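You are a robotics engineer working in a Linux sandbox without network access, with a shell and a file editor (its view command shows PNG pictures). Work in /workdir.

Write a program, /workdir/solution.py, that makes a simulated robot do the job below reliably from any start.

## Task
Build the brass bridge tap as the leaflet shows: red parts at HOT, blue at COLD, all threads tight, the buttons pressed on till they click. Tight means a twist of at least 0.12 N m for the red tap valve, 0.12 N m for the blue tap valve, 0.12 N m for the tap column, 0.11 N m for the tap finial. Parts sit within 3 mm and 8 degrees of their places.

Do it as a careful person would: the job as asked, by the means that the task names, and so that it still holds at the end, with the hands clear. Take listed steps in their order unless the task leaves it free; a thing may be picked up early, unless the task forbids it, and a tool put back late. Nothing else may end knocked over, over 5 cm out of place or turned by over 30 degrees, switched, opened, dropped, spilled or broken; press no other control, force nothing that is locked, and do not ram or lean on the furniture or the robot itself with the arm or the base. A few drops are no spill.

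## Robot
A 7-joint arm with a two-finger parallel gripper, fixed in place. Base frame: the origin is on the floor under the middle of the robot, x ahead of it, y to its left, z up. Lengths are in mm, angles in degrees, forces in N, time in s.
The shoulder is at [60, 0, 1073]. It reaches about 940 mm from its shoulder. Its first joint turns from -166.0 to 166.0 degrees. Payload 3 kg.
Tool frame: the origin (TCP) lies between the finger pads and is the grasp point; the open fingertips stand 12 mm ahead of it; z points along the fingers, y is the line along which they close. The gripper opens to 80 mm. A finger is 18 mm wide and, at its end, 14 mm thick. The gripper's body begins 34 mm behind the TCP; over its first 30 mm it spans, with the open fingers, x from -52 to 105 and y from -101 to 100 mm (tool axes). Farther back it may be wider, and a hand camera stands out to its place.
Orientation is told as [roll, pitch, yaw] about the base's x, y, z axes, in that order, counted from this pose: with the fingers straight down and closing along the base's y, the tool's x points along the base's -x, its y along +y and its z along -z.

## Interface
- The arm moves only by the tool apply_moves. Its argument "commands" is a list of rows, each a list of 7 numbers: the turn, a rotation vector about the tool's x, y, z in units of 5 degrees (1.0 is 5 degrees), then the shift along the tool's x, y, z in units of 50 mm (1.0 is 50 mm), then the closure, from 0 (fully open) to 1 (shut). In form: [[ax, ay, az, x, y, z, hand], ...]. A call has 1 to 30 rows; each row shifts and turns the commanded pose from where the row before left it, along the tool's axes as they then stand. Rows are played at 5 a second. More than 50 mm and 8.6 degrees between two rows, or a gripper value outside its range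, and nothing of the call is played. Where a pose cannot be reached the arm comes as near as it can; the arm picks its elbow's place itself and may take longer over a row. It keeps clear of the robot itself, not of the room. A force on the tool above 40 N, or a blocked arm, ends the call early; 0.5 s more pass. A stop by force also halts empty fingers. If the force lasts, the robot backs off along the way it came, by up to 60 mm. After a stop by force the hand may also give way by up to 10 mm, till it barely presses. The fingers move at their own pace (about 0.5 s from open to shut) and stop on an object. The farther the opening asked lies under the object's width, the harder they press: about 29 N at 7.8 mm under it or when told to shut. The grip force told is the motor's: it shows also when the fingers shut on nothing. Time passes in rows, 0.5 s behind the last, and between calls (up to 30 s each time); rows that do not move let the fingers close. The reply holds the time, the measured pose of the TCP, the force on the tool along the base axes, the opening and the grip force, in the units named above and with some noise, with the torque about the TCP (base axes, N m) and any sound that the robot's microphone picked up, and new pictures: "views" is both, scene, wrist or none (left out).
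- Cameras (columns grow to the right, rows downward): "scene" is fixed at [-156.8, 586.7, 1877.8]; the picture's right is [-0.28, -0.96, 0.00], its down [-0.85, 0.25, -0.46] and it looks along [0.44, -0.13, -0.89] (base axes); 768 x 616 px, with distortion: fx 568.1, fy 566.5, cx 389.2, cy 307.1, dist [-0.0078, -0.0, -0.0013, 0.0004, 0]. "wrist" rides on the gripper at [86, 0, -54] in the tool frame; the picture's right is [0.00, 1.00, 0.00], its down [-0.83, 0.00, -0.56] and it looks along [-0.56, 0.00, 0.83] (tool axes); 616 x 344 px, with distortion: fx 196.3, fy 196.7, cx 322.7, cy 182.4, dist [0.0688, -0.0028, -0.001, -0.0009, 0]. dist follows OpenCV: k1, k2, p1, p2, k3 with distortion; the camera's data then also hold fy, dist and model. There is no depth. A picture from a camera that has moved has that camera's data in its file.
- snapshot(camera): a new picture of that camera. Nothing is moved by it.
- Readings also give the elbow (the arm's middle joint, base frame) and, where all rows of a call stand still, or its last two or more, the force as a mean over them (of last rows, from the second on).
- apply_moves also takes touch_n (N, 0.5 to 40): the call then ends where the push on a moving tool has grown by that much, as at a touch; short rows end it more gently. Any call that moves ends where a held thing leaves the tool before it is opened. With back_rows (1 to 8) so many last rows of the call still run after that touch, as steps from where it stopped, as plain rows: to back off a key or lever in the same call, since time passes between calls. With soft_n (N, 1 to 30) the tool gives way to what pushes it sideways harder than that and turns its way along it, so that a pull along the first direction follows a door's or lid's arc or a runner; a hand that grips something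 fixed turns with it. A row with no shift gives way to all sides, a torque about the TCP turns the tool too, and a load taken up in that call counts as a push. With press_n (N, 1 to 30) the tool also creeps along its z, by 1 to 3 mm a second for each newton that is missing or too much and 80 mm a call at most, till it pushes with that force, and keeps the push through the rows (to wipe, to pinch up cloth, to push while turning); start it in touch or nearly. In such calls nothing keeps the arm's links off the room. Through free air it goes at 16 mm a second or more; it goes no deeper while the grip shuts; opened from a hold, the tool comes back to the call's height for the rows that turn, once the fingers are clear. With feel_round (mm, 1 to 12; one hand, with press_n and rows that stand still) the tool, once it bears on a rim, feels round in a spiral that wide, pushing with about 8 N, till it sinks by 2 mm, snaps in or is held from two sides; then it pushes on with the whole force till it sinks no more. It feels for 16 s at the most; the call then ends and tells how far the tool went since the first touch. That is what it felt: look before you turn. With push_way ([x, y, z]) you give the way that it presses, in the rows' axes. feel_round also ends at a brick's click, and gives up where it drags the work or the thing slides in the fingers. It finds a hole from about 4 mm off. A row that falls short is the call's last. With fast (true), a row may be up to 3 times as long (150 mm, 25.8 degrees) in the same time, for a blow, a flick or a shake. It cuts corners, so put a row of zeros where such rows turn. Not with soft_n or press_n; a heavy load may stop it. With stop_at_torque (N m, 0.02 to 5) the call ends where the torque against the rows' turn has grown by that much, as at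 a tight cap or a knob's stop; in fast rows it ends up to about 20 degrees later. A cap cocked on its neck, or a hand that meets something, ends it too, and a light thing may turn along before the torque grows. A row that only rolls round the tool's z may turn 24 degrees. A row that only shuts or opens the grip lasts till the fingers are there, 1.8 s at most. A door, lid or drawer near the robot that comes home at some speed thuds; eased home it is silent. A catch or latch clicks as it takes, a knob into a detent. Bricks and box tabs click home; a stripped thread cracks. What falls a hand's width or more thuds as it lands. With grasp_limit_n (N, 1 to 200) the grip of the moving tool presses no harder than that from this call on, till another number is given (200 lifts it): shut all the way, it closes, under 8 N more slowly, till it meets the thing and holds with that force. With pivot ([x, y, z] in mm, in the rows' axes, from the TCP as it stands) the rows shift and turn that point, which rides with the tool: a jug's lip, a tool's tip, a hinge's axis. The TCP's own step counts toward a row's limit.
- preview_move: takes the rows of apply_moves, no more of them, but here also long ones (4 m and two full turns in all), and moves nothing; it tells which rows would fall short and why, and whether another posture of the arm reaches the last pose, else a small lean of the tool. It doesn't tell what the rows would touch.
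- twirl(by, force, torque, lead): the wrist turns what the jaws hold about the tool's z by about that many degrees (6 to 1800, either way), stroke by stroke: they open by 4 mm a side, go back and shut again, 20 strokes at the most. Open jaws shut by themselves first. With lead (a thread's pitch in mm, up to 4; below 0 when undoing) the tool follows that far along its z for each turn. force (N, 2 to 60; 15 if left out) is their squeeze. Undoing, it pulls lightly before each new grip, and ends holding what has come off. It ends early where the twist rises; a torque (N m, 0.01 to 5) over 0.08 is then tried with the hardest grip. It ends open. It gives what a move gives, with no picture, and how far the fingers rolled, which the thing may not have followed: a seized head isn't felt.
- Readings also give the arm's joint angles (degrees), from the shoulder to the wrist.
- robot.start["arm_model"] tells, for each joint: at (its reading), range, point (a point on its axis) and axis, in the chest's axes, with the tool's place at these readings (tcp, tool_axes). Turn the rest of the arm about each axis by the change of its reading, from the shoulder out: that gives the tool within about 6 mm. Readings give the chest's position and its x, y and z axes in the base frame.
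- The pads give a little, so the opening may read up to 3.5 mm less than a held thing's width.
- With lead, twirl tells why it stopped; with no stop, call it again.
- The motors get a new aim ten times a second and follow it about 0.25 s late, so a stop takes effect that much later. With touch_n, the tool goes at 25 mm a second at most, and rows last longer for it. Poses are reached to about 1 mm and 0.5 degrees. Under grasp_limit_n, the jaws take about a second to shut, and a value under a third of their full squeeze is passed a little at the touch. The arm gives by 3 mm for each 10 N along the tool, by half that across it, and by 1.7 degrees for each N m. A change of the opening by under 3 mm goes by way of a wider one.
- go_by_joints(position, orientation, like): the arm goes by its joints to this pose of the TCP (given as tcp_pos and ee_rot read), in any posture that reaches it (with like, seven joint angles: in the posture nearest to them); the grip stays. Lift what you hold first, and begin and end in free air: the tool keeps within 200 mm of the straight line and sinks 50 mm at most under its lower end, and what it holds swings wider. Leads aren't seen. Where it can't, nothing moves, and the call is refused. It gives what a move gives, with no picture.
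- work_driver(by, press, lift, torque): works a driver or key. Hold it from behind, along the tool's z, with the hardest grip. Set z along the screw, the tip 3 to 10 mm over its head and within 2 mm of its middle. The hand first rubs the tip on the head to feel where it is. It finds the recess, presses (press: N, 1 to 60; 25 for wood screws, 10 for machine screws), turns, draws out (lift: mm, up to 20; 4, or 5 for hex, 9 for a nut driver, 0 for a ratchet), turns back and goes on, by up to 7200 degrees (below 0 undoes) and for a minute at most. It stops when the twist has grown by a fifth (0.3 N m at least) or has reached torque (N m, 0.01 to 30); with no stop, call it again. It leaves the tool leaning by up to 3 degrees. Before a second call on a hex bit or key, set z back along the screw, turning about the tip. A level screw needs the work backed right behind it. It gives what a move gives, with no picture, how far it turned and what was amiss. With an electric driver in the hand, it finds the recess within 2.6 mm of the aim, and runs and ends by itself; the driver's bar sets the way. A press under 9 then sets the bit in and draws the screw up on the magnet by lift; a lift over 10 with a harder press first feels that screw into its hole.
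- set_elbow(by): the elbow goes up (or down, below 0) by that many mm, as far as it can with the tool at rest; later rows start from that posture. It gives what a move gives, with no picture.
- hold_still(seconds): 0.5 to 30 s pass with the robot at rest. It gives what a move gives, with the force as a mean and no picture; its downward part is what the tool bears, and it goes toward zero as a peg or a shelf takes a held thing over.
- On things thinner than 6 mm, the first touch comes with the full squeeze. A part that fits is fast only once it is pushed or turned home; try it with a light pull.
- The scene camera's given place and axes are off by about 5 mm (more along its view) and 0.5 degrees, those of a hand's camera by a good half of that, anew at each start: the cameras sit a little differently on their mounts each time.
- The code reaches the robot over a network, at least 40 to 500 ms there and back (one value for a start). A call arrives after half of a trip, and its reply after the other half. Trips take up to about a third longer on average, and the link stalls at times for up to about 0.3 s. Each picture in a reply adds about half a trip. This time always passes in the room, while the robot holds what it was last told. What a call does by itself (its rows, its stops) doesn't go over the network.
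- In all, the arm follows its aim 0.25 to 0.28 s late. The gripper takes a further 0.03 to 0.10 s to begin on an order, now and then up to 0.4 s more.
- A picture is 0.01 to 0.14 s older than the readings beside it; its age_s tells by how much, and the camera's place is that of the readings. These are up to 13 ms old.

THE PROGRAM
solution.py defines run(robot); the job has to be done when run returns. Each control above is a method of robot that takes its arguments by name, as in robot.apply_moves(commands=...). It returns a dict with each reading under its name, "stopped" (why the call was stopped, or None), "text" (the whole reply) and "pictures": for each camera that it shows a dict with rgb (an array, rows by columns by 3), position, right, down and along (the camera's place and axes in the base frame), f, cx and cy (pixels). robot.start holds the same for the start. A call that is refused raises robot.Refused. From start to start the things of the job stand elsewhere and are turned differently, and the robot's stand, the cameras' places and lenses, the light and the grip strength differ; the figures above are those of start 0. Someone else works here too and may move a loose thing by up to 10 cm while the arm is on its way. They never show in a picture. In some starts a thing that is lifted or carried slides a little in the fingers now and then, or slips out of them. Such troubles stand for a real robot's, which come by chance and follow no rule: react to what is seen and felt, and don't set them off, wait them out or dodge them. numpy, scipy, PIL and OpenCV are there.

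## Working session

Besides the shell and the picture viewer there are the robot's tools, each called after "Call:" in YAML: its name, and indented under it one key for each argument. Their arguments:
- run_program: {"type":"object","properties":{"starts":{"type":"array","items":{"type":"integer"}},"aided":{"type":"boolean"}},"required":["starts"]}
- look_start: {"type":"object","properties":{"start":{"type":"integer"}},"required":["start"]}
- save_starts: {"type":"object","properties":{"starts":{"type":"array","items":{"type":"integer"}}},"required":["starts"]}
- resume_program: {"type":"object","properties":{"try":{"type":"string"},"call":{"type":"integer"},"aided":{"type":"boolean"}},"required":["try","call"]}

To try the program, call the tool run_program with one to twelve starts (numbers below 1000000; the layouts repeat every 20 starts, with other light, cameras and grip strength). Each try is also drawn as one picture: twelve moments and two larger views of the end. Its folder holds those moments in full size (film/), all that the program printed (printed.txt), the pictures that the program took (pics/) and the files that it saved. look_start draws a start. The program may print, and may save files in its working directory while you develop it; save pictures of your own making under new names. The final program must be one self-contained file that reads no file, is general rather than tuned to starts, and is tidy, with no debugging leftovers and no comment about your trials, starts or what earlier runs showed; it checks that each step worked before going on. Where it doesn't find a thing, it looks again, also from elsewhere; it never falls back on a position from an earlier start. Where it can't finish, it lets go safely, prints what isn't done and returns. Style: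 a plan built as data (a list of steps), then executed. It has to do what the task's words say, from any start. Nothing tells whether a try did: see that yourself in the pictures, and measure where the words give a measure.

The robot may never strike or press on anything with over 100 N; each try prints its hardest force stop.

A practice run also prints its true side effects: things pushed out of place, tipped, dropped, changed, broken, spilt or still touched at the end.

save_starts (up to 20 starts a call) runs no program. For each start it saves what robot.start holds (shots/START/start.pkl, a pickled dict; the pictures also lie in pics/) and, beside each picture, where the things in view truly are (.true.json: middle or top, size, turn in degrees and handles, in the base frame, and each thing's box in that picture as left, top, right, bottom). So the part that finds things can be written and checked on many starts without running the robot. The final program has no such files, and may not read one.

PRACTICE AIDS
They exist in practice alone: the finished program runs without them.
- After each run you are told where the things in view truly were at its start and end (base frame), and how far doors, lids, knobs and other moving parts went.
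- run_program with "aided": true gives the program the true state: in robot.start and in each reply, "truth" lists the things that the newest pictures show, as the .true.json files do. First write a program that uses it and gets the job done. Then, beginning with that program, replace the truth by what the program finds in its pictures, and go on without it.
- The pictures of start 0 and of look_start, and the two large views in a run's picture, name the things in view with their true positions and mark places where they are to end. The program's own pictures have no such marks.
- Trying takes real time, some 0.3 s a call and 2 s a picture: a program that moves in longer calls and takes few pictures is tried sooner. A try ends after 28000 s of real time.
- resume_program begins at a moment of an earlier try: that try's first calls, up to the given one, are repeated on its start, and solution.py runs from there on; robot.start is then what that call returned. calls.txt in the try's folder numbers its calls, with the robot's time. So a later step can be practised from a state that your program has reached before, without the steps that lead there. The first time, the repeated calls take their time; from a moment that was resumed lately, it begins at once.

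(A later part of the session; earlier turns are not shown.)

```bash
cd /workdir; cat src/a_head.py src/g_arm.py src/i_hand.py
```

```text
"""Builds the brass bridge tap."""
import itertools
import re
from collections import Counter
from contextlib import suppress
from dataclasses import dataclass, field
from functools import cached_property

import cv2
import numpy as np
from scipy import ndimage
from scipy.spatial import ConvexHull, cKDTree
from scipy.spatial.transform import Rotation


# ---------------------------------------------------------------- the arm

DOWNWARD = np.diag([-1.0, 1.0, -1.0])
OPEN_WIDE = 80.0
STRETCHED_ELBOW = 28.0
CAMERA_PLACE = vec(86, 0, -54)


def tool_axes(yaw, lean=0.0):
    """Fingers down, turned by yaw; a positive lean swings them away from the camera's side."""
    return rot_z(yaw) @ turn(vec(0, 1, 0), -lean) @ DOWNWARD


class Kinematics:
    """The arm's joints as robot.start describes them, for judging poses before going there."""

    def __init__(self, start):
        model = start["arm_model"]
        chest = Pose(start["chest position"], np.array(start["chest axes"]).T)
        self.rest = np.array(model["at"], float)
        self.limits = np.array(model["range"], float)
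        self.points = chest.to_world(model["point"])
        self.axes = unit(np.array(model["axis"]) @ chest.R.T)
        self.tool = chest @ Pose(model["tcp"], np.array(model["tool_axes"]).T)
        self.shoulder = self.points[0]

    def bearing(self, point):
        return heading(point - self.shoulder)

    def distance(self, point):
        return np.linalg.norm((point - self.shoulder)[..., :2], axis=-1)

    def facing(self, point, twist, outward=0.0, lean=0.0):
        """Tool axes over a point: twisted from the outward direction, and tipped to point outward."""
        bearing = self.bearing(point)
        return turn(np.cross(level(bearing), UP), outward) @ tool_axes(bearing + twist, lean)

    def leans_and_twists(self, poses):
        """Splits tool poses into leans (rotation vectors) and the wrist's twists from outward."""
        axes = np.array([pose.R for pose in poses])
        leans = unit(np.cross(-UP, axes[:, :, 2])) * np.radians(angle_between(axes[:, :, 2], -UP))[:, None]
        yaws = heading(-Rotation.from_rotvec(-leans).apply(axes[:, :, 0]))
        return leans, wrap(yaws - self.bearing(np.array([pose.p for pose in poses])) - 45) + 45

    def between(self, a, b, shares):
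        """Poses on the straight way from a to b, with the wrist kept off its end stop."""
        (lean_a, lean_b), (twist_a, twist_b) = self.leans_and_twists([a, b])
        shares = np.asarray(shares, float)[:, None]
        yaws = self.bearing(a.p) + twist_a + shares * (wrap(self.bearing(b.p) - self.bearing(a.p)) + twist_b - twist_a)
        axes = Rotation.from_rotvec(lean_a + (lean_b - lean_a) * shares).as_matrix() @ turns(yaws * UP) @ DOWNWARD
        return [Pose(p, R) for p, R in zip(a.p + (b.p - a.p) * shares, axes)]

    def span(self, a, b):
        """Length in mm and turn in degrees of the way from a to b."""
        poses = self.between(a, b, np.linspace(0, 1, 5))
        return np.linalg.norm(b.p - a.p), sum(p.angle_to(q) for p, q in zip(poses[:-1], poses[1:]))

    def forward(self, joints):
        R = np.tile(np.eye(3), (len(joints), 1, 1))
        shift = np.zeros((len(joints), 3))
        points, axes = [], []
        for point, axis, angles in zip(self.points, self.axes, (joints - self.rest).T):
            points.append(R @ point + shift)
            axes.append(R @ axis)
            R = R @ Rotation.from_rotvec(angles[:, None] * axis, degrees=True).as_matrix()
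            shift = points[-1] - R @ point
        return R @ self.tool.p + shift, R @ self.tool.R, np.stack(points, 1), np.stack(axes, 1)

    def solve(self, poses):
        """With the elbow up: the tightest joint's spare travel in degrees, the joints' angles and their places."""
        want_p, want_R = np.array([p.p for p in poses]), np.array([p.R for p in poses])
        joints = np.tile(vec(0, 15, 0, 95, 0, 70, 0), (len(poses), 1))
        joints[:, 0], joints[:, 6] = self.bearing(want_p), -self.leans_and_twists(poses)[1]
        moving = [0, 1, 3, 4, 5, 6]
        for _ in range(22):
            p, R, points, axes = self.forward(joints)
            twist = Rotation.from_matrix(want_R @ R.transpose(0, 2, 1)).as_rotvec()
            error = np.hstack([want_p - p, twist * 300])
            jacobian = np.dstack([np.cross(axes, p[:, None] - points), axes * 300])[:, moving]
            normal = jacobian @ jacobian.transpose(0, 2, 1) + 100 * np.eye(6)
            step = np.degrees(np.linalg.solve(normal, jacobian @ error[..., None]))[..., 0]
            joints[:, moving] += step / np.maximum(np.abs(step).max(1, keepdims=True) / 20, 1)
            joints[:, 3] = np.maximum(joints[:, 3], STRETCHED_ELBOW)
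        spare = np.minimum(joints - self.limits[:, 0], self.limits[:, 1] - joints)
        spare[:, 3] = np.minimum(spare[:, 3], joints[:, 3] - STRETCHED_ELBOW)
        spare[:, 5] = np.minimum(spare[:, 5], joints[:, 5])
        return np.where(np.linalg.norm(error, axis=1) < 2, spare.min(1), -1.0), joints, points


class Setback(Exception):
    """Something did not work out, and is worth another try."""


class Impasse(Exception):
    """The job cannot be taken any further."""


class Arm:
    """Moves the tool along poses, and keeps the newest readings and the sounds heard."""

    def __init__(self, robot):
        self.robot = robot
        self.kinematics = Kinematics(robot.start)
        self.camera = Camera()
        self.heard = set()
        self._take(robot.start)
        self.width = OPEN_WIDE

    def _take(self, reply):
        self.reply = reply
        turned = Rotation.from_euler("xyz", reply["ee_rot"], degrees=True).as_matrix()
        self.pose = Pose(reply["tcp_pos"], turned @ DOWNWARD)
        self.opening = reply["gripper_width"]
        self.stopped = reply["stopped"] or ""
        for line in reply["text"].splitlines():
            if line.startswith("heard:"):
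                self.heard.update(line.replace(",", " ").split()[1:])

    def call(self, name, **arguments):
        try:
            self._take(getattr(self.robot, name)(**arguments))
        except self.robot.Refused as refusal:
            raise Setback(f"{name} was refused: {refusal}") from refusal

    def play(self, poses, rest=0, **options):
        """Sends one row a pose and then resting rows; tells whether all of them were played."""
        closure = float(np.clip(1 - self.width / OPEN_WIDE, 0, 1))
        rows = []
        for before, after in zip([self.pose, *poses], poses):
            step = before.inverse() @ after
            spin = Rotation.from_matrix(step.R).as_rotvec(degrees=True)
            rows.append(np.round([*spin / 5, *step.p / 50, closure], 6).tolist())
        rows += [[0.0] * 6 + [closure]] * rest
        for first in range(0, len(rows), 30):
            self.call("apply_moves", commands=rows[first:first + 30], **options)
            if self.stopped or "out of reach" in self.reply["text"]:
                return False
        return True

    def go(self, *waypoints, pace=42.0, rest=0, **options):
        """Goes through the waypoints at pace mm a row at most, easing out of and into rest."""
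        path = [self.pose, *waypoints]
        legs = [self.kinematics.span(a, b) for a, b in zip(path[:-1], path[1:])]
        marks = np.cumsum([0] + [max(length / pace, angle / 7.0, 1e-6) for length, angle in legs])
        eased = marks[-1] > 1.5
        strides = np.ones(int(np.ceil(marks[-1] + eased)))
        strides[[0, -1]] = 0.5
        stations = np.interp(np.cumsum(strides) / strides.sum() * marks[-1], marks, np.arange(len(path)))
        legs = np.minimum(stations.astype(int), len(waypoints) - 1)
        poses = [self.kinematics.between(path[leg], path[leg + 1], [station - leg])[0]
                 for leg, station in zip(legs, stations)]
        return self.play(poses, rest, **options)

    @property
    def wound_up(self):
        """Whether the upper arm has rolled far from the elbow-up posture that the planning counts on."""
        return abs(self.reply["joint angles"][2]) > 45

    def go_by_joints(self, goal):
        angles = Rotation.from_matrix(goal.R @ DOWNWARD.T).as_euler("xyz", degrees=True)
        self.call("go_by_joints", position=goal.p.tolist(), orientation=angles.tolist(),
                  like=self.kinematics.solve([goal])[1][0].tolist())

    def settle(self, goal, within=0.55, tries=3):
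        """Corrects what the joints' friction has left of a move."""
        for _ in range(tries):
            if np.linalg.norm((goal.p - self.pose.p) * (1, 1, 0.4)) < within and self.pose.angle_to(goal) < 0.5:
                return
            self.go(goal, pace=5, rest=1)

    def grip(self, width, **options):
        self.width = width
        self.play([], rest=2, **options)

    def look(self):
        return View(self.robot.snapshot(camera="wrist")["pictures"]["wrist"], self.camera, self.pose, self.opening)

    def overview(self):
        return View(self.robot.snapshot(camera="scene")["pictures"]["scene"], Camera())
# ---------------------------------------------------------------- looking, picking and putting down

TABLE_REACH = 650.0
SWEEP_HEIGHT = 360.0
FREE_AIR = 340.0
# Arcs to look from: radius, the wrist's twist, its outward tip, and bearings from the tap's.
SWEEP = [(470, 0, -18, (-50, -25, 0, 25, 50)), (660, 175, 25, (-39, -13, 13, 39))]
WIDER_SWEEP = [(600, 175, 30, (-52, -26, 0, 26, 52)), (430, 0, -35, (-62, -37, -12, 12, 37, 62))]


class Hand:
    """Looks, picks up and puts down, keeping the world up to date as it does."""

    def __init__(self, arm, world):
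        self.arm, self.world = arm, world
        self.planner = Planner(arm.kinematics, world)
        self.held = None
        self.held_width = 0.0
        self.lost_at = None
        self.checked = []

    def go_over(self, goal, rest=0, width=None):
        """Goes to a pose over everything in the way, feeling its way down; tells whether it was in reach.

        The fingers go to a new width only once they are up.
        """
        arm = self.arm
        width = arm.width if width is None else width
        route = self.planner.route(arm.pose, goal, sorted((arm.opening, width)), self.held)
        rises, sinks = route[0].p[2] > arm.pose.p[2] + 10, route[-1].p[2] > goal.p[2] + 12
        arrived = not rises or arm.go(route[0], pace=25)
        if arrived:
            arm.width = width
            arrived = (arm.go(*route[1:-1], route[-1] if sinks else goal, rest=0 if sinks else rest)
                       and (not sinks or arm.go(goal, pace=10, rest=rest, touch_n=6)))
        self.check(not arm.stopped)
        return arrived

    def unwind(self):
        """Goes up into free air, and there takes up the elbow-up posture anew."""
        arm, kinematics = self.arm, self.arm.kinematics
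        middle = vec(*kinematics.shoulder[:2], self.world.floor + FREE_AIR)
        near, central = (middle + 460 * level(kinematics.bearing(pose.p)) for pose in (arm.pose, self.world.body.pose))
        self.go_over(Pose(near, arm.pose.R))
        if arm.pose.p[2] > middle[2] - 25:
            arm.go_by_joints(Pose(central, kinematics.facing(central, 45)))
            self.check(not arm.stopped)

    def travel(self, goal, rest=0, width=None, within=0.0):
        """Goes to a pose, or to within some mm of it; if the arm falls short, again from a fresh posture."""
        for retry in (False, True):
            if retry:
                self.unwind()
            if self.go_over(goal, rest, width) or np.linalg.norm(self.arm.pose.p - goal.p) < within:
                return
        self.planner.barred.append(goal)
        self.check(False)

    def check(self, arrived=True):
        if self.held and ("left the tool" in self.arm.stopped or self.arm.opening < self.held_width - 6):
            name, self.held, self.lost_at = self.held.kind.name, None, self.arm.pose.p
            raise Setback(f"the {name} slipped out of the fingers")
        if not arrived:
            raise Setback(f"a move ended early: {self.arm.stopped or 'out of reach'}")

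    def look_from(self, pose, within=15.0):
        if pose is None:
            raise Setback("there is no pose to look from")
        if self.arm.wound_up and not self.held:
            self.unwind()
        self.travel(pose, rest=1, width=None if self.held else OPEN_WIDE, within=within)
        return self.arm.look()

    def look_round(self, place, distance, near=None, before=()):
        """Two views of a place from sides that no view before had, the second one handy for a pose."""
        tools = [view.tool for view in before]
        first = self.planner.vantage(place, distance, near or self.arm.pose, tools)
        second = first and self.planner.vantage(place, distance, first, [*tools, first])
        if near and second:
            first, second = second, first
        return [self.look_from(first), self.look_from(second)]

    def sweep(self, arcs=SWEEP):
        """Pictures from high over the table, along arcs round the robot's stand."""
        kinematics, views = self.arm.kinematics, []
        middle = vec(*kinematics.shoulder[:2], self.world.floor + SWEEP_HEIGHT)
        for radius, twist, outward, bearings in arcs:
            eyes = [middle + radius * level(kinematics.bearing(self.world.body.pose.p) + b) for b in bearings]
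            axes = [kinematics.facing(eye, twist, outward) for eye in eyes]
            poses = [Pose(eye - R @ CAMERA_PLACE, R) for eye, R in zip(eyes, axes)]
            to_first, to_last = self.planner.efforts(self.arm.pose, [poses[0], poses[-1]])
            views += [self.look_from(pose, within=np.inf) for pose in poses[::1 if to_first < to_last else -1]]
        return views

    def find_tap(self):
        """Finds the tap again after it has been moved."""
        world = self.world
        for distance in (260, 340):
            views = self.look_round(world.body.pose.at(60), distance)
            if world.track_tap(views):
                return
            before = world.body.pose
            world.move_tap(face_labels(spot_body(views, Grid(before.p, 280, 4.0), world.floor)[1], views))
            if world.track_tap(views):
                return
            world.move_tap(before)
        raise Setback("the tap body is not to be seen")

    def review(self, views, place, reach):
        """Brings the parts round a place up to date, after making sure of the tap."""
        agreement, area = self.world.tap_agreement(views)
        if area > 2000 and agreement < 0.3:
            self.find_tap()
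        self.world.find_parts(views, place, reach)

    def inspect(self, thing, near=None):
        """Takes a close look at a loose part, and another if it is unclear; gives the part, or None if it is gone."""
        views = []
        for _ in range(3):
            place = thing.centre
            views += self.look_round(place, 135 + 1.3 * thing.shape.radius, near, views)
            self.review(views, place, 50 + thing.shape.radius)
            alike = [other for other in self.world.loose if other.kind is thing.kind and other.near(place, 130)]
            if not alike:
                return self.look_about(place)
            thing = min(alike, key=lambda other: np.linalg.norm(other.centre - place))
            if np.linalg.norm(thing.centre - place) > 30:
                views = []
            elif thing.clarity > 0.26 or len(views) > 2:
                break
        return thing

    def check_oddities(self, views, place, reach):
        """While some part is missing, looks closely at what stands out in some views, new places first."""
        places = self.world.oddities(views, place, reach) if self.world.missing() else []
        for spot in sorted(places, key=lambda spot: sum(within(25, spot, self.checked)))[:5]:
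            self.checked.append(spot)
            if self.world.missing():
                with suppress(Setback):
                    self.review(self.look_round(spot, 155), spot, 50)

    def scour(self, views, place, reach):
        self.review(views, place, reach)
        self.check_oddities(views, place, reach)

    def look_about(self, place):
        """Looks over the table round a place where a part was lost."""
        place, self.lost_at = vec(*place[:2], self.world.floor + 10), None
        self.scour(self.look_round(place, 270), place, 170)

    def search(self, kind):
        """The loose parts of a kind, after a search all over the table if none is known."""
        for arcs in [SWEEP, WIDER_SWEEP] * 2 + [None]:
            found = [thing for thing in self.world.loose if thing.kind is kind]
            if found:
                return found
            if arcs:
                self.scour(self.sweep(arcs), self.world.body.pose.p, TABLE_REACH)
        raise Impasse(f"no {kind.name} is to be seen")

    def measure_held(self, view):
        """Corrects the held part's pose by a picture: it may have slid down, and a long one swung.

        The pads fix its place across them, so what the fit finds there is the camera's error.
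        """
        part, hinge = Thing(self.held.kind, view.tool @ self.held.pose), view.tool.R[:, 1]
        down = unit(hinge * hinge[2] - UP)
        ways = np.array([np.r_[hinge, 0, 0, 0], np.r_[down, 0, 0, 0],
                         np.r_[np.radians(np.cross(hinge, part.centre - view.tool.at(4))), hinge],
                         np.r_[np.cross(hinge, down), 0, 0, 0]])
        ways = ways[:2 + (part.shape.radius > 28) + (part.kind is SPOUT)]
        ranges = [(-0.6, 0, 0.6), range(-5, 10), np.linspace(-12, 12, 21), range(-3, 4)]
        steps = np.array(list(itertools.product(*ranges[:len(ways)])))
        motions, centre = steps @ ways, part.centre
        poses = [part.pose.turned(R, centre).moved(shift) for R, shift in zip(turns(motions[:, 3:]), motions[:, :3])]
        scores = edge_shares(part, view, poses) - 0.004 * np.abs(steps).sum(1)
        options = [(pose, ways.T) for pose in [part.pose, *cheapest_first(poses, -scores)[:5]]]
        things, merits = Witnesses([view], centre).rate(part.kind, options, by_colour=part.kind is not SPOUT)
        merits[0] += 0.04
        best = things[merits.argmax()]
        self.held.pose = view.tool.inverse() @ best.pose.moved(hinge * dot(hinge, centre - best.centre))

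    def close_on(self, thing, grasp):
        """Comes down on a part and grips it."""
        arm, pose = self.arm, thing.pose @ grasp.tool
        way_in = unit(pose.axis - UP)
        self.travel(pose.moved(-way_in * 30), width=grasp.opening)
        self.check(arm.go(pose.moved(-way_in * 8), pace=8, touch_n=4))
        if arm.go(pose, pace=4, touch_n=4):
            arm.settle(pose, within=0.8, tries=1)
        self.check(np.linalg.norm(arm.pose.p - pose.p) < 3)
        planned = grasp.tool.inverse()
        held = planned.moved(((arm.pose.inverse() @ thing.pose).p - planned.p) * (1, 0, 1))
        arm.grip(0)
        if not -4.5 < arm.opening - grasp.width < 3.5:
            found, self.lost_at = arm.opening, thing.centre
            arm.grip(grasp.opening)
            raise Setback(f"the fingers closed to {found:.0f} mm on the {thing.kind.name}")
        self.held, self.held_width = Thing(thing.kind, held), arm.opening

    def pick(self, thing, grasp):
        self.close_on(thing, grasp)
        self.world.loose.remove(thing)
        self.check(self.arm.go(self.arm.pose.moved(45 * UP), pace=12))

    def slide(self, thing, grasp):
        """Draws a part along the table."""
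        arm = self.arm
        self.close_on(thing, grasp)
        arm.go(arm.pose.moved(grasp.slide), pace=5, touch_n=8)
        thing.pose = arm.pose @ self.held.pose
        self.let_go()

    def let_go(self, play=11.0):
        """Opens the fingers and draws them off."""
        arm = self.arm
        self.held = None
        arm.grip(min(arm.opening + play, OPEN_WIDE))
        arm.go(arm.pose.moved(unit(UP - arm.pose.axis) * 28), pace=10)

    def put_down(self, reserved, shunned=()):
        """Sets the held part on a free spot, as nearly upright as it can be."""
        arm = self.arm
        self.measure_held(arm.look())
        pose = self.planner.putting_pose(self.held, self.held_width, arm.pose, reserved, shunned)
        if pose is None:
            raise Setback(f"there is no free spot for the {self.held.kind.name}")
        self.travel(pose.moved(18 * UP))
        arm.go(pose.moved(-1.5 * UP), pace=2.5, touch_n=2.5)
        self.check()
        self.world.loose.append(Thing(self.held.kind, arm.pose @ self.held.pose))
        self.let_go()
```

```bash
cd /workdir; cat src/h_plan.py src/j_survey.py
```

```text
# ---------------------------------------------------------------- keeping clear

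FINGERTIP = 12.3


def box_points(xs, ys, zs, spacing):
    """Points on the faces of a box that is given by its range along each axis."""
    ticks = [np.linspace(low, high, int(np.ceil((high - low) / spacing)) + 1) for low, high in (xs, ys, zs)]
    points = np.array(list(itertools.product(*ticks)))
    return points[np.any((points == points.min(0)) | (points == points.max(0)), axis=1)]


def finger_points(inner, outer):
    """The room that the fingers take while their gap changes between two widths."""
    points = box_points((0, 4), (0, 6), (0, 8), 1) * (4.75, 1 / 6, -5.8) + (-9.5, 0, FINGERTIP)
    thickness = np.clip(10 - 0.55 * points[:, 2], 14.5, 28)
    points[:, 1] = inner / 2 + points[:, 1] * ((outer - inner) / 2 + thickness)
    return np.vstack([points, points * (1, -1, 1)])


HAND_POINTS = np.vstack([box_points((-31, 31), (-101, 101), (-108, -34), 13),
                         box_points((-53, -31), (-26, 26), (-104, -42), 13),
                         box_points((31, 70), (-18, 18), (-110, -72), 13),
                         box_points((70, 105), (-18, 18), (-95, -48), 13),
                         box_points((-50, 50), (-50, 50), (-240, -108), 25)])
HAND_REACH = 108.0


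class Relief:
    """The heights of things as seen from above, each widened by a margin on demand."""

    def __init__(self, things, floor, middle):
        self.grid = Grid(middle, 720, 1.5)
        self.heights = np.full((self.grid.count, self.grid.count), floor, np.float32)
        for thing in things:
            points = thing.surface.astype(np.float32)
            np.maximum.at(self.heights, self.grid.index(points), points[:, 2])
        self.widened = {}

    def widen(self, margin):
        if margin not in self.widened:
            size = 2 * round(margin / self.grid.cell) + 1
            brush = cv2.getStructuringElement(cv2.MORPH_ELLIPSE if 3 < size < 20 else cv2.MORPH_RECT, (size, size))
            self.widened[margin] = cv2.dilate(self.heights, brush)
        return self.widened[margin]

    def under(self, points, margin):
        return self.widen(margin)[self.grid.index(points)]

    def room(self, points, height=None):
        """Level distances from points to the nearest thing over a height, or else to any step."""
        closed = self.widen(3)
        plain = self.widen(4.5) - closed < 2 if height is None else closed <= height
        distances = cv2.distanceTransform(plain.astype(np.uint8), cv2.DIST_L2, 5)
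        return distances[self.grid.index(points)] * self.grid.cell + 3

    def clearance(self, poses, points, margin):
        """For each pose, the least height over the relief of some points that ride with it."""
        points = points.astype(np.float32)
        gaps = [np.zeros(0)]
        for first in range(0, len(poses), 200):
            batch = poses[first:first + 200]
            placed = (points @ np.array([pose.R.T for pose in batch], np.float32)
                      + np.array([pose.p for pose in batch], np.float32)[:, None])
            gaps.append((placed[..., 2] - self.under(placed, margin)).min(1))
        return np.concatenate(gaps)


# ---------------------------------------------------------------- planning

NOT_UPRIGHT = 30.0


@dataclass
class Grasp:
    """The tool's pose in a part's frame, the width held, and the opening to come down with.

    A grasp that cannot lift its part has a slide: how far to draw it along the table.
    """
    tool: Pose
    width: float
    opening: float
    cost: float = 0.0
    slide: np.ndarray = None


def cheapest_first(options, costs):
    return [options[i] for i in np.argsort(costs, kind="stable")]


def grip_axes(grip, pitches):
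    """Tool axes in the part's frame for closing on a grip; at pitch 0 they point down its axis."""
    frame = swing(UP, grip.end - grip.start)
    leaning = [tool_axes(-90, pitch) for pitch in pitches]
    return [spun @ R for spun in (frame @ rot_z(angle) for angle in grip.flats or range(0, 360, 15)) for R in leaning]


def fitting_tools(thing, either_way=False):
    """Tool poses in a part's frame by which it can be fitted.

    One way round, the camera sees the hub of a standing spout. A spout that lies flat is gripped aslant.
    """
    kind, grip, flank = thing.kind, thing.kind.grips[0], spout_flank(thing.pose)
    if kind is not SPOUT:
        return [Pose(kind.held_at, R) for R in grip_axes(grip, [0])]
    if angle_between(thing.pose.R[2], flank) > 1:
        return [Pose(kind.held_at, tool_axes(yaw)) for yaw in (0, 180)[:1 + either_way]]
    side, along = np.round(flank), unit(grip.end - grip.start)
    across = np.column_stack([-along, np.cross(side, along), -side])
    return [Pose(grip.middle + 5 * side, across @ turn(vec(0, 1, 0), 32))]


def fits_in_hand(points, width, opening):
    """Whether a part, given in the tool's frame, stays off the palm and lets the pads close."""
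    x, y, z = points.T
    on_palm = (z < -31.5) & (x > -56) & (x < 34) | (z < -45)
    in_the_way = (np.abs(x) < 8) & (z < FINGERTIP) & (np.abs(y) > width / 2 + 2) & (np.abs(y) < opening / 2 + 30)
    return not (on_palm | in_the_way).any()


def ways_down(kind, held, width):
    """The ways to set down a part that has this pose in the tool's frame, the best first.

    Each has a cost, the tool's direction that then points down, and the TCP's height over the table.
    """
    top = held.R @ kind.rest[2]
    if kind.flips and top[2] > 0:
        top = -top
    angles = np.radians(np.arange(-80, 81, 4))
    downs = np.vstack([-top, np.stack([np.sin(angles), 0 * angles, np.cos(angles)], axis=1)])
    corners = vec((31, 101, -34), (-53, 26, -42), (105, 18, -48), (-31, 101, -34), (-50, 50, -108))
    tips = vec((9.5, width / 2 + 21, FINGERTIP), (-9.5, width / 2 + 21, FINGERTIP))
    sideways = np.column_stack([downs[:, 0], np.abs(downs[:, 1]), downs[:, 2]])
    hand = np.maximum((sideways @ corners.T).max(1) + 6, (sideways @ tips.T).max(1) + 1.5)
    part = (downs @ held.to_world(kind.shape.hull).T).max(1)
    drop, tilt = np.maximum(hand - part, 0), angle_between(-downs, top)
    upright = tilt < kind.steady
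    costs = (np.where(upright, 12 * (tilt / kind.steady) ** 2, NOT_UPRIGHT + np.abs(tilt - 90 * kind.topples) / 3)
             + np.where(drop < np.where(upright, kind.steady / 6, 6), 1.5 * drop, 500)
             + (angle_between(downs, UP) / 35) ** 2)
    return cheapest_first(list(zip(costs, downs, np.maximum(hand, part))), costs)


class Planner:
    """Finds tool poses that the arm can reach and that keep it clear of what is on the table."""

    def __init__(self, kinematics, world):
        self.kinematics, self.world = kinematics, world
        self.barred = []

    def relief(self, without=(), extra=()):
        things = [thing for thing in self.world.things if thing not in without] + list(extra)
        return Relief(things, self.world.floor, self.world.body.pose.p)

    def reachable(self, poses, relief):
        """Which poses the arm reaches with travel to spare and its forearm over the relief."""
        spare, _, joints = self.kinematics.solve(poses)
        forearm = np.linspace(joints[:, 3], joints[:, 5], 7, axis=1)
        barred = [any(np.linalg.norm(pose.p - other.p) < 50 and pose.angle_to(other) < 25 for other in self.barred)
                  for pose in poses]
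        return (spare > 5) & ((forearm[..., 2] - relief.under(forearm, 50)).min(1) > 70) & np.logical_not(barred)

    def first_reachable(self, options, poses_of, relief):
        """The first of some options all of whose poses are reachable, or None."""
        for first in range(0, len(options), 40):
            batch = options[first:first + 40]
            fine = self.reachable([pose for option in batch for pose in poses_of(option)], relief)
            fine = fine.reshape(len(batch), -1).all(1)
            if fine.any():
                return batch[fine.argmax()]
        return None

    def efforts(self, start, goals):
        """About how many seconds it takes to get from a pose to each of some others."""
        leans, twists = self.kinematics.leans_and_twists([start, *goals])
        angles = np.hypot(twists - twists[0], np.degrees(np.linalg.norm(leans - leans[0], axis=1)))
        return np.maximum(angles[1:] / 35, [np.linalg.norm(goal.p - start.p) / 200 for goal in goals])

    def route(self, start, goal, openings, held=None):
        """Poses from straight over the start to straight over the goal that pass above everything."""
        length, angle = self.kinematics.span(start, goal)
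        rows = max(length / 42, angle / 7)
        shares = np.linspace(0, 1, int(3 * rows) + 2)
        poses = self.kinematics.between(start, goal, shares)
        for pose in poses[1:-1]:
            pose.p += level(self.kinematics.bearing(pose.p)) * max(0, 310 - self.kinematics.distance(pose.p))
        points = np.vstack([HAND_POINTS, finger_points(*openings)] + ([held.surface[::7]] if held else []))
        lift = np.maximum(16 - self.relief().clearance(poses, points, 13), 0)
        apart = np.maximum(np.abs(shares[:, None] - shares) * rows - 0.6, 0)
        lift = np.maximum((lift - 35 * apart).max(1), 0)
        return [pose.moved(height * UP) for pose, height in zip(poses, lift)]

    def vantage(self, place, distance, near, unlike=()):
        """A handy pose from which the hand camera sees a place, and from another side than before."""
        relief = self.relief()
        axes = [near.R] + [self.kinematics.facing(place, twist, outward)
                           for twist in range(-90, 200, 30) for outward in (0, 20, 40)]
        rays = unit(vec((-0.45, 0, 1), (-0.45, 0.55, 1), (-0.45, -0.55, 1), (-0.27, 0, 1), (-0.8, 0, 1)))
        poses, costs = [], []
        for R, ray, stretch in itertools.product(axes, rays, (1, 1.3, 1.7)):
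            sight = R @ ray
            if sight[2] < -0.6:
                line = place - sight * np.arange(35, stretch * distance, 8)[:, None]
                hidden = np.any(line[:, 2] < relief.under(line, 7))
                alike = sum(max(0, 42 - angle_between(sight, place - pose.to_world(CAMERA_PLACE))) for pose in unlike)
                poses.append(Pose(place - sight * stretch * distance - R @ CAMERA_PLACE, R))
                costs.append(8 * hidden + alike / 4 + 12 * (stretch - 1))
        poses = cheapest_first(poses, costs + self.efforts(near, poses))
        return self.first_reachable(self.in_free_air(poses, relief), lambda pose: [pose], relief)

    def in_free_air(self, poses, relief):
        points = np.vstack([HAND_POINTS, finger_points(OPEN_WIDE, OPEN_WIDE)])
        return list(itertools.compress(poses, relief.clearance(poses, points, 13) > 18))

    def clear_grasps(self, thing, grip, tools, relief, most_lift):
        """Grasps from tool poses in a part's frame, each raised till it touches nothing else."""
        up = thing.pose.R[2]
        tools = [tool for tool in tools if up @ tool.axis < -0.35 and abs(up @ tool.R[:, 1]) < 0.6]
        poses = [thing.pose @ tool for tool in tools]
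        palm = relief.clearance(poses, HAND_POINTS, 7) - 4
        grasps = []
        for play, margin, cost in ((14, 4.5, 0), (9, 3, 3), (5, 1.5, 10)):
            opening = max(grip.width, grip.clear_width) + play
            fingers = relief.clearance(poses, finger_points(grip.width + 2 * margin, opening), margin) - 1.5
            lifts = np.maximum(-np.minimum(palm, fingers), 0)
            for i in np.flatnonzero(lifts < most_lift):
                tool = tools[i].moved(lifts[i] * up)
                covered = grip.covered(tool)
                if covered > 3 and fits_in_hand(tool.to_local(thing.shape.points[::5]), grip.width, opening):
                    grasps.append(Grasp(tool, grip.width, opening, cost + 1.5 * max(8 - covered, 0)))
        return grasps

    def best_grasp(self, thing, grasps, near, relief):
        def poses(grasp):
            return [thing.pose @ grasp.tool, (thing.pose @ grasp.tool).moved(50 * UP)]
        efforts = self.efforts(near, [thing.pose @ grasp.tool for grasp in grasps])
        return self.first_reachable(cheapest_first(grasps, efforts + [grasp.cost for grasp in grasps]), poses, relief)

    def fitting_grasp(self, thing, near, relief, either_way=True, places=()):
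        """A grasp by which a part can be fitted; places are poses that it must then be able to take."""
        grasps = self.clear_grasps(thing, thing.kind.grips[0], fitting_tools(thing, either_way), relief, 2.0)
        if places:
            grasps = [grasp for grasp in grasps
                      if self.reachable([place @ grasp.tool for place in places], relief).all()]
        return self.best_grasp(thing, grasps, near, relief)

    def shifting_grasp(self, thing, near, relief):
        """A grasp by which a part can be set down elsewhere, as nearly upright as may be."""
        best = None
        for aside in (0, 3.5, 7):
            grasps = [best] if best else []
            for rank, grip in enumerate(thing.kind.grips):
                tools = [Pose(grip.middle - R @ vec(x, 0, depth), R)
                         for R in grip_axes(grip, range(-180, 180, 8)) for x in {-aside, aside} for depth in (1, 6)]
                for grasp in self.clear_grasps(thing, grip, tools, relief, 16):
                    pose = thing.pose @ grasp.tool
                    grasp.cost += (ways_down(thing.kind, grasp.tool.inverse(), grip.width)[0][0] + rank + aside / 3
                                   + (angle_between(pose.axis, -UP) / 35) ** 2 + 25 * pose.R[2, 1] ** 2)
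                    grasps += [grasp] * int(grasp.cost < 400)
            best = self.best_grasp(thing, grasps, near, relief)
            if best and best.cost < 10:
                break
        return best

    def sliding_grasp(self, spout, near, relief):
        """A grasp on the spout's hub, with the shortest clear way to where the spout can be lifted."""
        tools = [Pose(SPOUT_HUB.middle - R[:, 2], R) for R in grip_axes(SPOUT_HUB, (-10, 0, 10))]
        grasp = self.best_grasp(spout, self.clear_grasps(spout, SPOUT_HUB, tools, relief, 16), near, relief)
        if not grasp:
            return None
        tool, slides = spout.pose @ grasp.tool, []
        hand = np.vstack([HAND_POINTS, finger_points(grasp.width, grasp.opening)])
        for way in range(0, 360, 4):
            line = np.arange(24, 260, 12)[:, None] * level(way)
            clear = ((relief.clearance([spout.pose.moved(slide) for slide in line], SPOUT.shape.points[::11], 4.5) > -3)
                     & (relief.clearance([tool.moved(slide) for slide in line], hand, 4.5) > 1))
            slides += list(line[np.cumprod(clear) > 0])
        known_table = cKDTree(self.world.bare_spots)
        for slide in sorted(slides, key=np.linalg.norm):
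            ends = [Thing(SPOUT, spout.pose.moved(slide - unit(slide) * short)) for short in (12, 0)]
            if (known_table.query(ends[1].centre)[0] < 70 and all(self.fitting_grasp(end, near, relief) for end in ends)
                    and self.reachable([tool.moved(slide)], relief)[0]):
                return Grasp(grasp.tool, grasp.width, grasp.opening, slide=slide)
        return None

    def moving_grasp(self, thing, near, relief):
        """The best grasp of any sort by which to get a part away from where it is."""
        return (self.fitting_grasp(thing, near, relief) or self.shifting_grasp(thing, near, relief)
                or (self.sliding_grasp(thing, near, relief) if thing.kind is SPOUT else None))

    def free_spots(self, kind, near, relief, shunned):
        """Bare places on the table within easy reach, the handiest first, with a cost for each."""
        spots, floor = self.world.bare_spots, self.world.floor
        distances = self.kinematics.distance(spots)
        room = relief.room(spots) * (np.abs(relief.under(spots, 3) - spots[:, 2]) < 1.5)
        costs = (np.linalg.norm(spots - near.p, axis=1) / 100 + np.maximum(np.abs(distances - 550) - 110, 0) / 8
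                 + np.maximum(kind.shape.radius + 35 - room, 0) / 3
                 + np.maximum(HAND_REACH + 25 - relief.room(spots, floor + 50), 0) / 8)
        for other in self.world.loose if kind.topples else []:
            costs += np.maximum(HAND_REACH + 25 - np.linalg.norm(spots - other.centre, axis=1), 0) / 15
        for other in shunned:
            costs += np.maximum(HAND_REACH + 60 - np.linalg.norm(spots - other.centre, axis=1), 0) / 4
        order = [i for i in np.argsort(costs) if room[i] > min(kind.shape.radius, 30) + 12][:60]
        return spots[order], costs[order]

    def next_tool(self, held, tool, upright):
        """The pose in which the hand will take up again what it sets down, counted from the tool's."""
        thing, kind = Thing(held.kind, tool @ held.pose), held.kind
        floor = thing.surface[:, 2].min()
        if upright or kind is SPOUT:
            thing = thing.rested(kind.rest[2] if upright else spout_flank(thing.pose), floor)
            return tool.inverse() @ min((thing.pose @ grasp for grasp in fitting_tools(thing)), key=tool.angle_to)
        grasp = kind.topples and self.shifting_grasp(thing, tool, Relief([], floor, thing.centre))
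        return tool.inverse() @ thing.pose @ grasp.tool if grasp else Pose()

    def putting_pose(self, held, width, near, reserved, shunned=()):
        """Where the tool sets the held part down on a free spot, away from things yet to come."""
        relief = self.relief(extra=reserved)
        spots, spot_costs = self.free_spots(held.kind, near, relief, shunned)
        for cost, down, height in ways_down(held.kind, held.pose, width)[:12:2]:
            axes = turns(np.outer(range(0, 360, 20), UP)) @ swing(DOWNWARD @ down, -UP) @ DOWNWARD
            poses = [Pose(spot - (R @ held.centre) * (1, 1, 0) + height * UP, R) for spot in spots for R in axes]
            costs = np.repeat(spot_costs, len(axes)) + self.efforts(near, poses)
            under = relief.under(np.array([pose.to_world(held.surface[::9]) for pose in poses]), 7)
            fine = ((np.abs(under - np.repeat(spots[:, 2:], len(axes), axis=0)).max(1) < 1.5)
                    & (relief.clearance(poses, HAND_POINTS, 7) > 4)
                    & (relief.clearance(poses, finger_points(width, width + 12), 4.5) > 1))
            again = self.next_tool(held, poses[costs.argmin()], cost < NOT_UPRIGHT)
            tools = [pose @ again for pose in poses]
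            costs += 40 * ((relief.clearance(tools, HAND_POINTS, 10) < 3.5) | ~self.reachable(tools, relief))
            poses = cheapest_first(list(itertools.compress(poses, fine)), costs[fine])
            pose = self.first_reachable(poses, lambda pose: [pose, pose.moved(50 * UP)], relief)
            if pose:
                return pose
        return None
# ---------------------------------------------------------------- the first look round

USUAL_TABLE_HEIGHT = 900.0


def spot_tap(arm):
    """The body's rough place from the fixed camera, with the arm drawn aside if it hides it."""
    kinematics = arm.kinematics
    grid = Grid(kinematics.shoulder, 900, 5.0)
    sightings = []
    for bearing in (0, 45, -45):
        sightings.append(spot_body([arm.overview()], grid, USUAL_TABLE_HEIGHT))
        if sightings[-1][0] > 0.22:
            break
        aside = kinematics.shoulder + 330 * level(bearing) + 200 * UP
        arm.go(Pose(aside, kinematics.facing(aside, 0)))
    return Thing(BODY, max(sightings, key=lambda sighting: sighting[0])[1])


def locate_tap(world, views):
    """The body's pose to a few mm, from the sweep's pictures."""
    body = world.body
    grid = Grid(body.pose.p, 300, 4.0)
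    sightings = [spot_body(views, grid, world.floor + rise) for rise in range(-60, 61, 20)]
    pose = face_labels(max(sightings, key=lambda sighting: sighting[0])[1], views)
    body.pose = Witnesses(views, pose.at(60), most=7).climb(BODY.shape, pose, -np.inf, 1.6, 9, UPRIGHT)[1]
    fit_edges([body], views, SLIDE_AND_SPIN, (5, 4, 3, 3))


def feel_height(hand):
    """Sets the body's height by touching the middle post with the shut fingers."""
    arm, body = hand.arm, hand.world.body
    poses = [Pose(body.pose.at(RIM_HEIGHT + FINGERTIP + 28), tool_axes(body.pose.yaw + side)) for side in (-90, 90)]
    poses = cheapest_first(poses, hand.planner.efforts(arm.pose, poses))
    above = hand.planner.first_reachable(poses, lambda pose: [pose], hand.planner.relief()) or poses[0]
    hand.travel(above, width=0.0)
    if arm.go(above.moved(-45 * UP), pace=3, touch_n=3):
        raise Setback("the tap body was not under the fingers")
    arm.play([], rest=6, press_n=3)
    body.pose = Pose((*body.pose.p[:2], arm.pose.p[2] - FINGERTIP - RIM_HEIGHT), body.pose.R)
    arm.go(above, pace=15)


def circle_tap(hand):
    """Close pictures of the body from four sides."""
    kinematics, planner = hand.arm.kinematics, hand.planner
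    place, relief = hand.world.body.pose.at(RIM_HEIGHT), planner.relief()
    poses = []
    for twist in (170, 90, 0, -80):
        axes = [kinematics.facing(place, twist, outward) for outward in (0, 10, 20, 30)]
        options = [Pose(place - R @ (CAMERA_PLACE + distance * unit(vec(-0.4, 0, 0.9))), R)
                   for distance in (195, 230, 270) for R in axes]
        options = [pose for pose in planner.in_free_air(options, relief) if pose.p[2] > place[2] + 75]
        poses.append(planner.first_reachable(options, lambda pose: [pose], relief))
    return [hand.look_from(pose, within=np.inf) for pose in poses if pose]


def calibrate(world, camera, far_views, near_views):
    """Fits the body and the camera's mount together; tells how well they then match the pictures."""
    fit_edges([world.body], far_views, SLIDE_AND_SPIN, (5, 4, 3, 3))
    fit_edges([world.body], far_views, SLIDE_AND_SPIN, (4, 3, 3), camera=camera)
    reaches = [6, 5, 4, 4] + [3] * 6 + [2] * 6 + [1.5] * 4
    return fit_edges([world.body], far_views + near_views, SLIDE_AND_SPIN, reaches, camera=camera)


def survey(arm):
    """Finds the tap, trues up the hand camera on it and maps the table; gives the hand for that world."""
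    arm.camera = Camera()
    world = World(spot_tap(arm))
    hand = Hand(arm, world)
    arm.go(arm.pose.moved(max(world.floor + 285 - arm.pose.p[2], 0) * UP))
    views = hand.sweep()
    arm.camera.wood = wood_colour(views)
    locate_tap(world, views)
    world.find_scenery(views, arm.kinematics.shoulder)
    close_views = circle_tap(hand)
    fit_edges([world.body], close_views, SLIDE_AND_SPIN, (6, 4, 3))
    feel_height(hand)
    for view in views:
        view.forget()
    world.usual_match = calibrate(world, arm.camera, views, close_views)
    if world.usual_match < 0.2:
        raise Setback("the pictures of the tap body do not agree")
    views += close_views
    world.find_scenery(views, arm.kinematics.shoulder)
    world.find_parts(views, world.body.pose.p, TABLE_REACH)
    world.find_peg(views)
    world.find_bare_spots(views)
    hand.check_oddities(views, world.body.pose.p, TABLE_REACH)
    return hand


def first_look(arm):
    """Surveys the table, again if that goes wrong; gives the hand for the job, or None."""
    for _ in range(3):
        try:
            return survey(arm)
        except Setback as setback:
            print(f"first look: {setback}")
            arm.go(arm.pose.moved(max(USUAL_TABLE_HEIGHT + 300 - arm.pose.p[2], 0) * UP), pace=20)
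    return None
```

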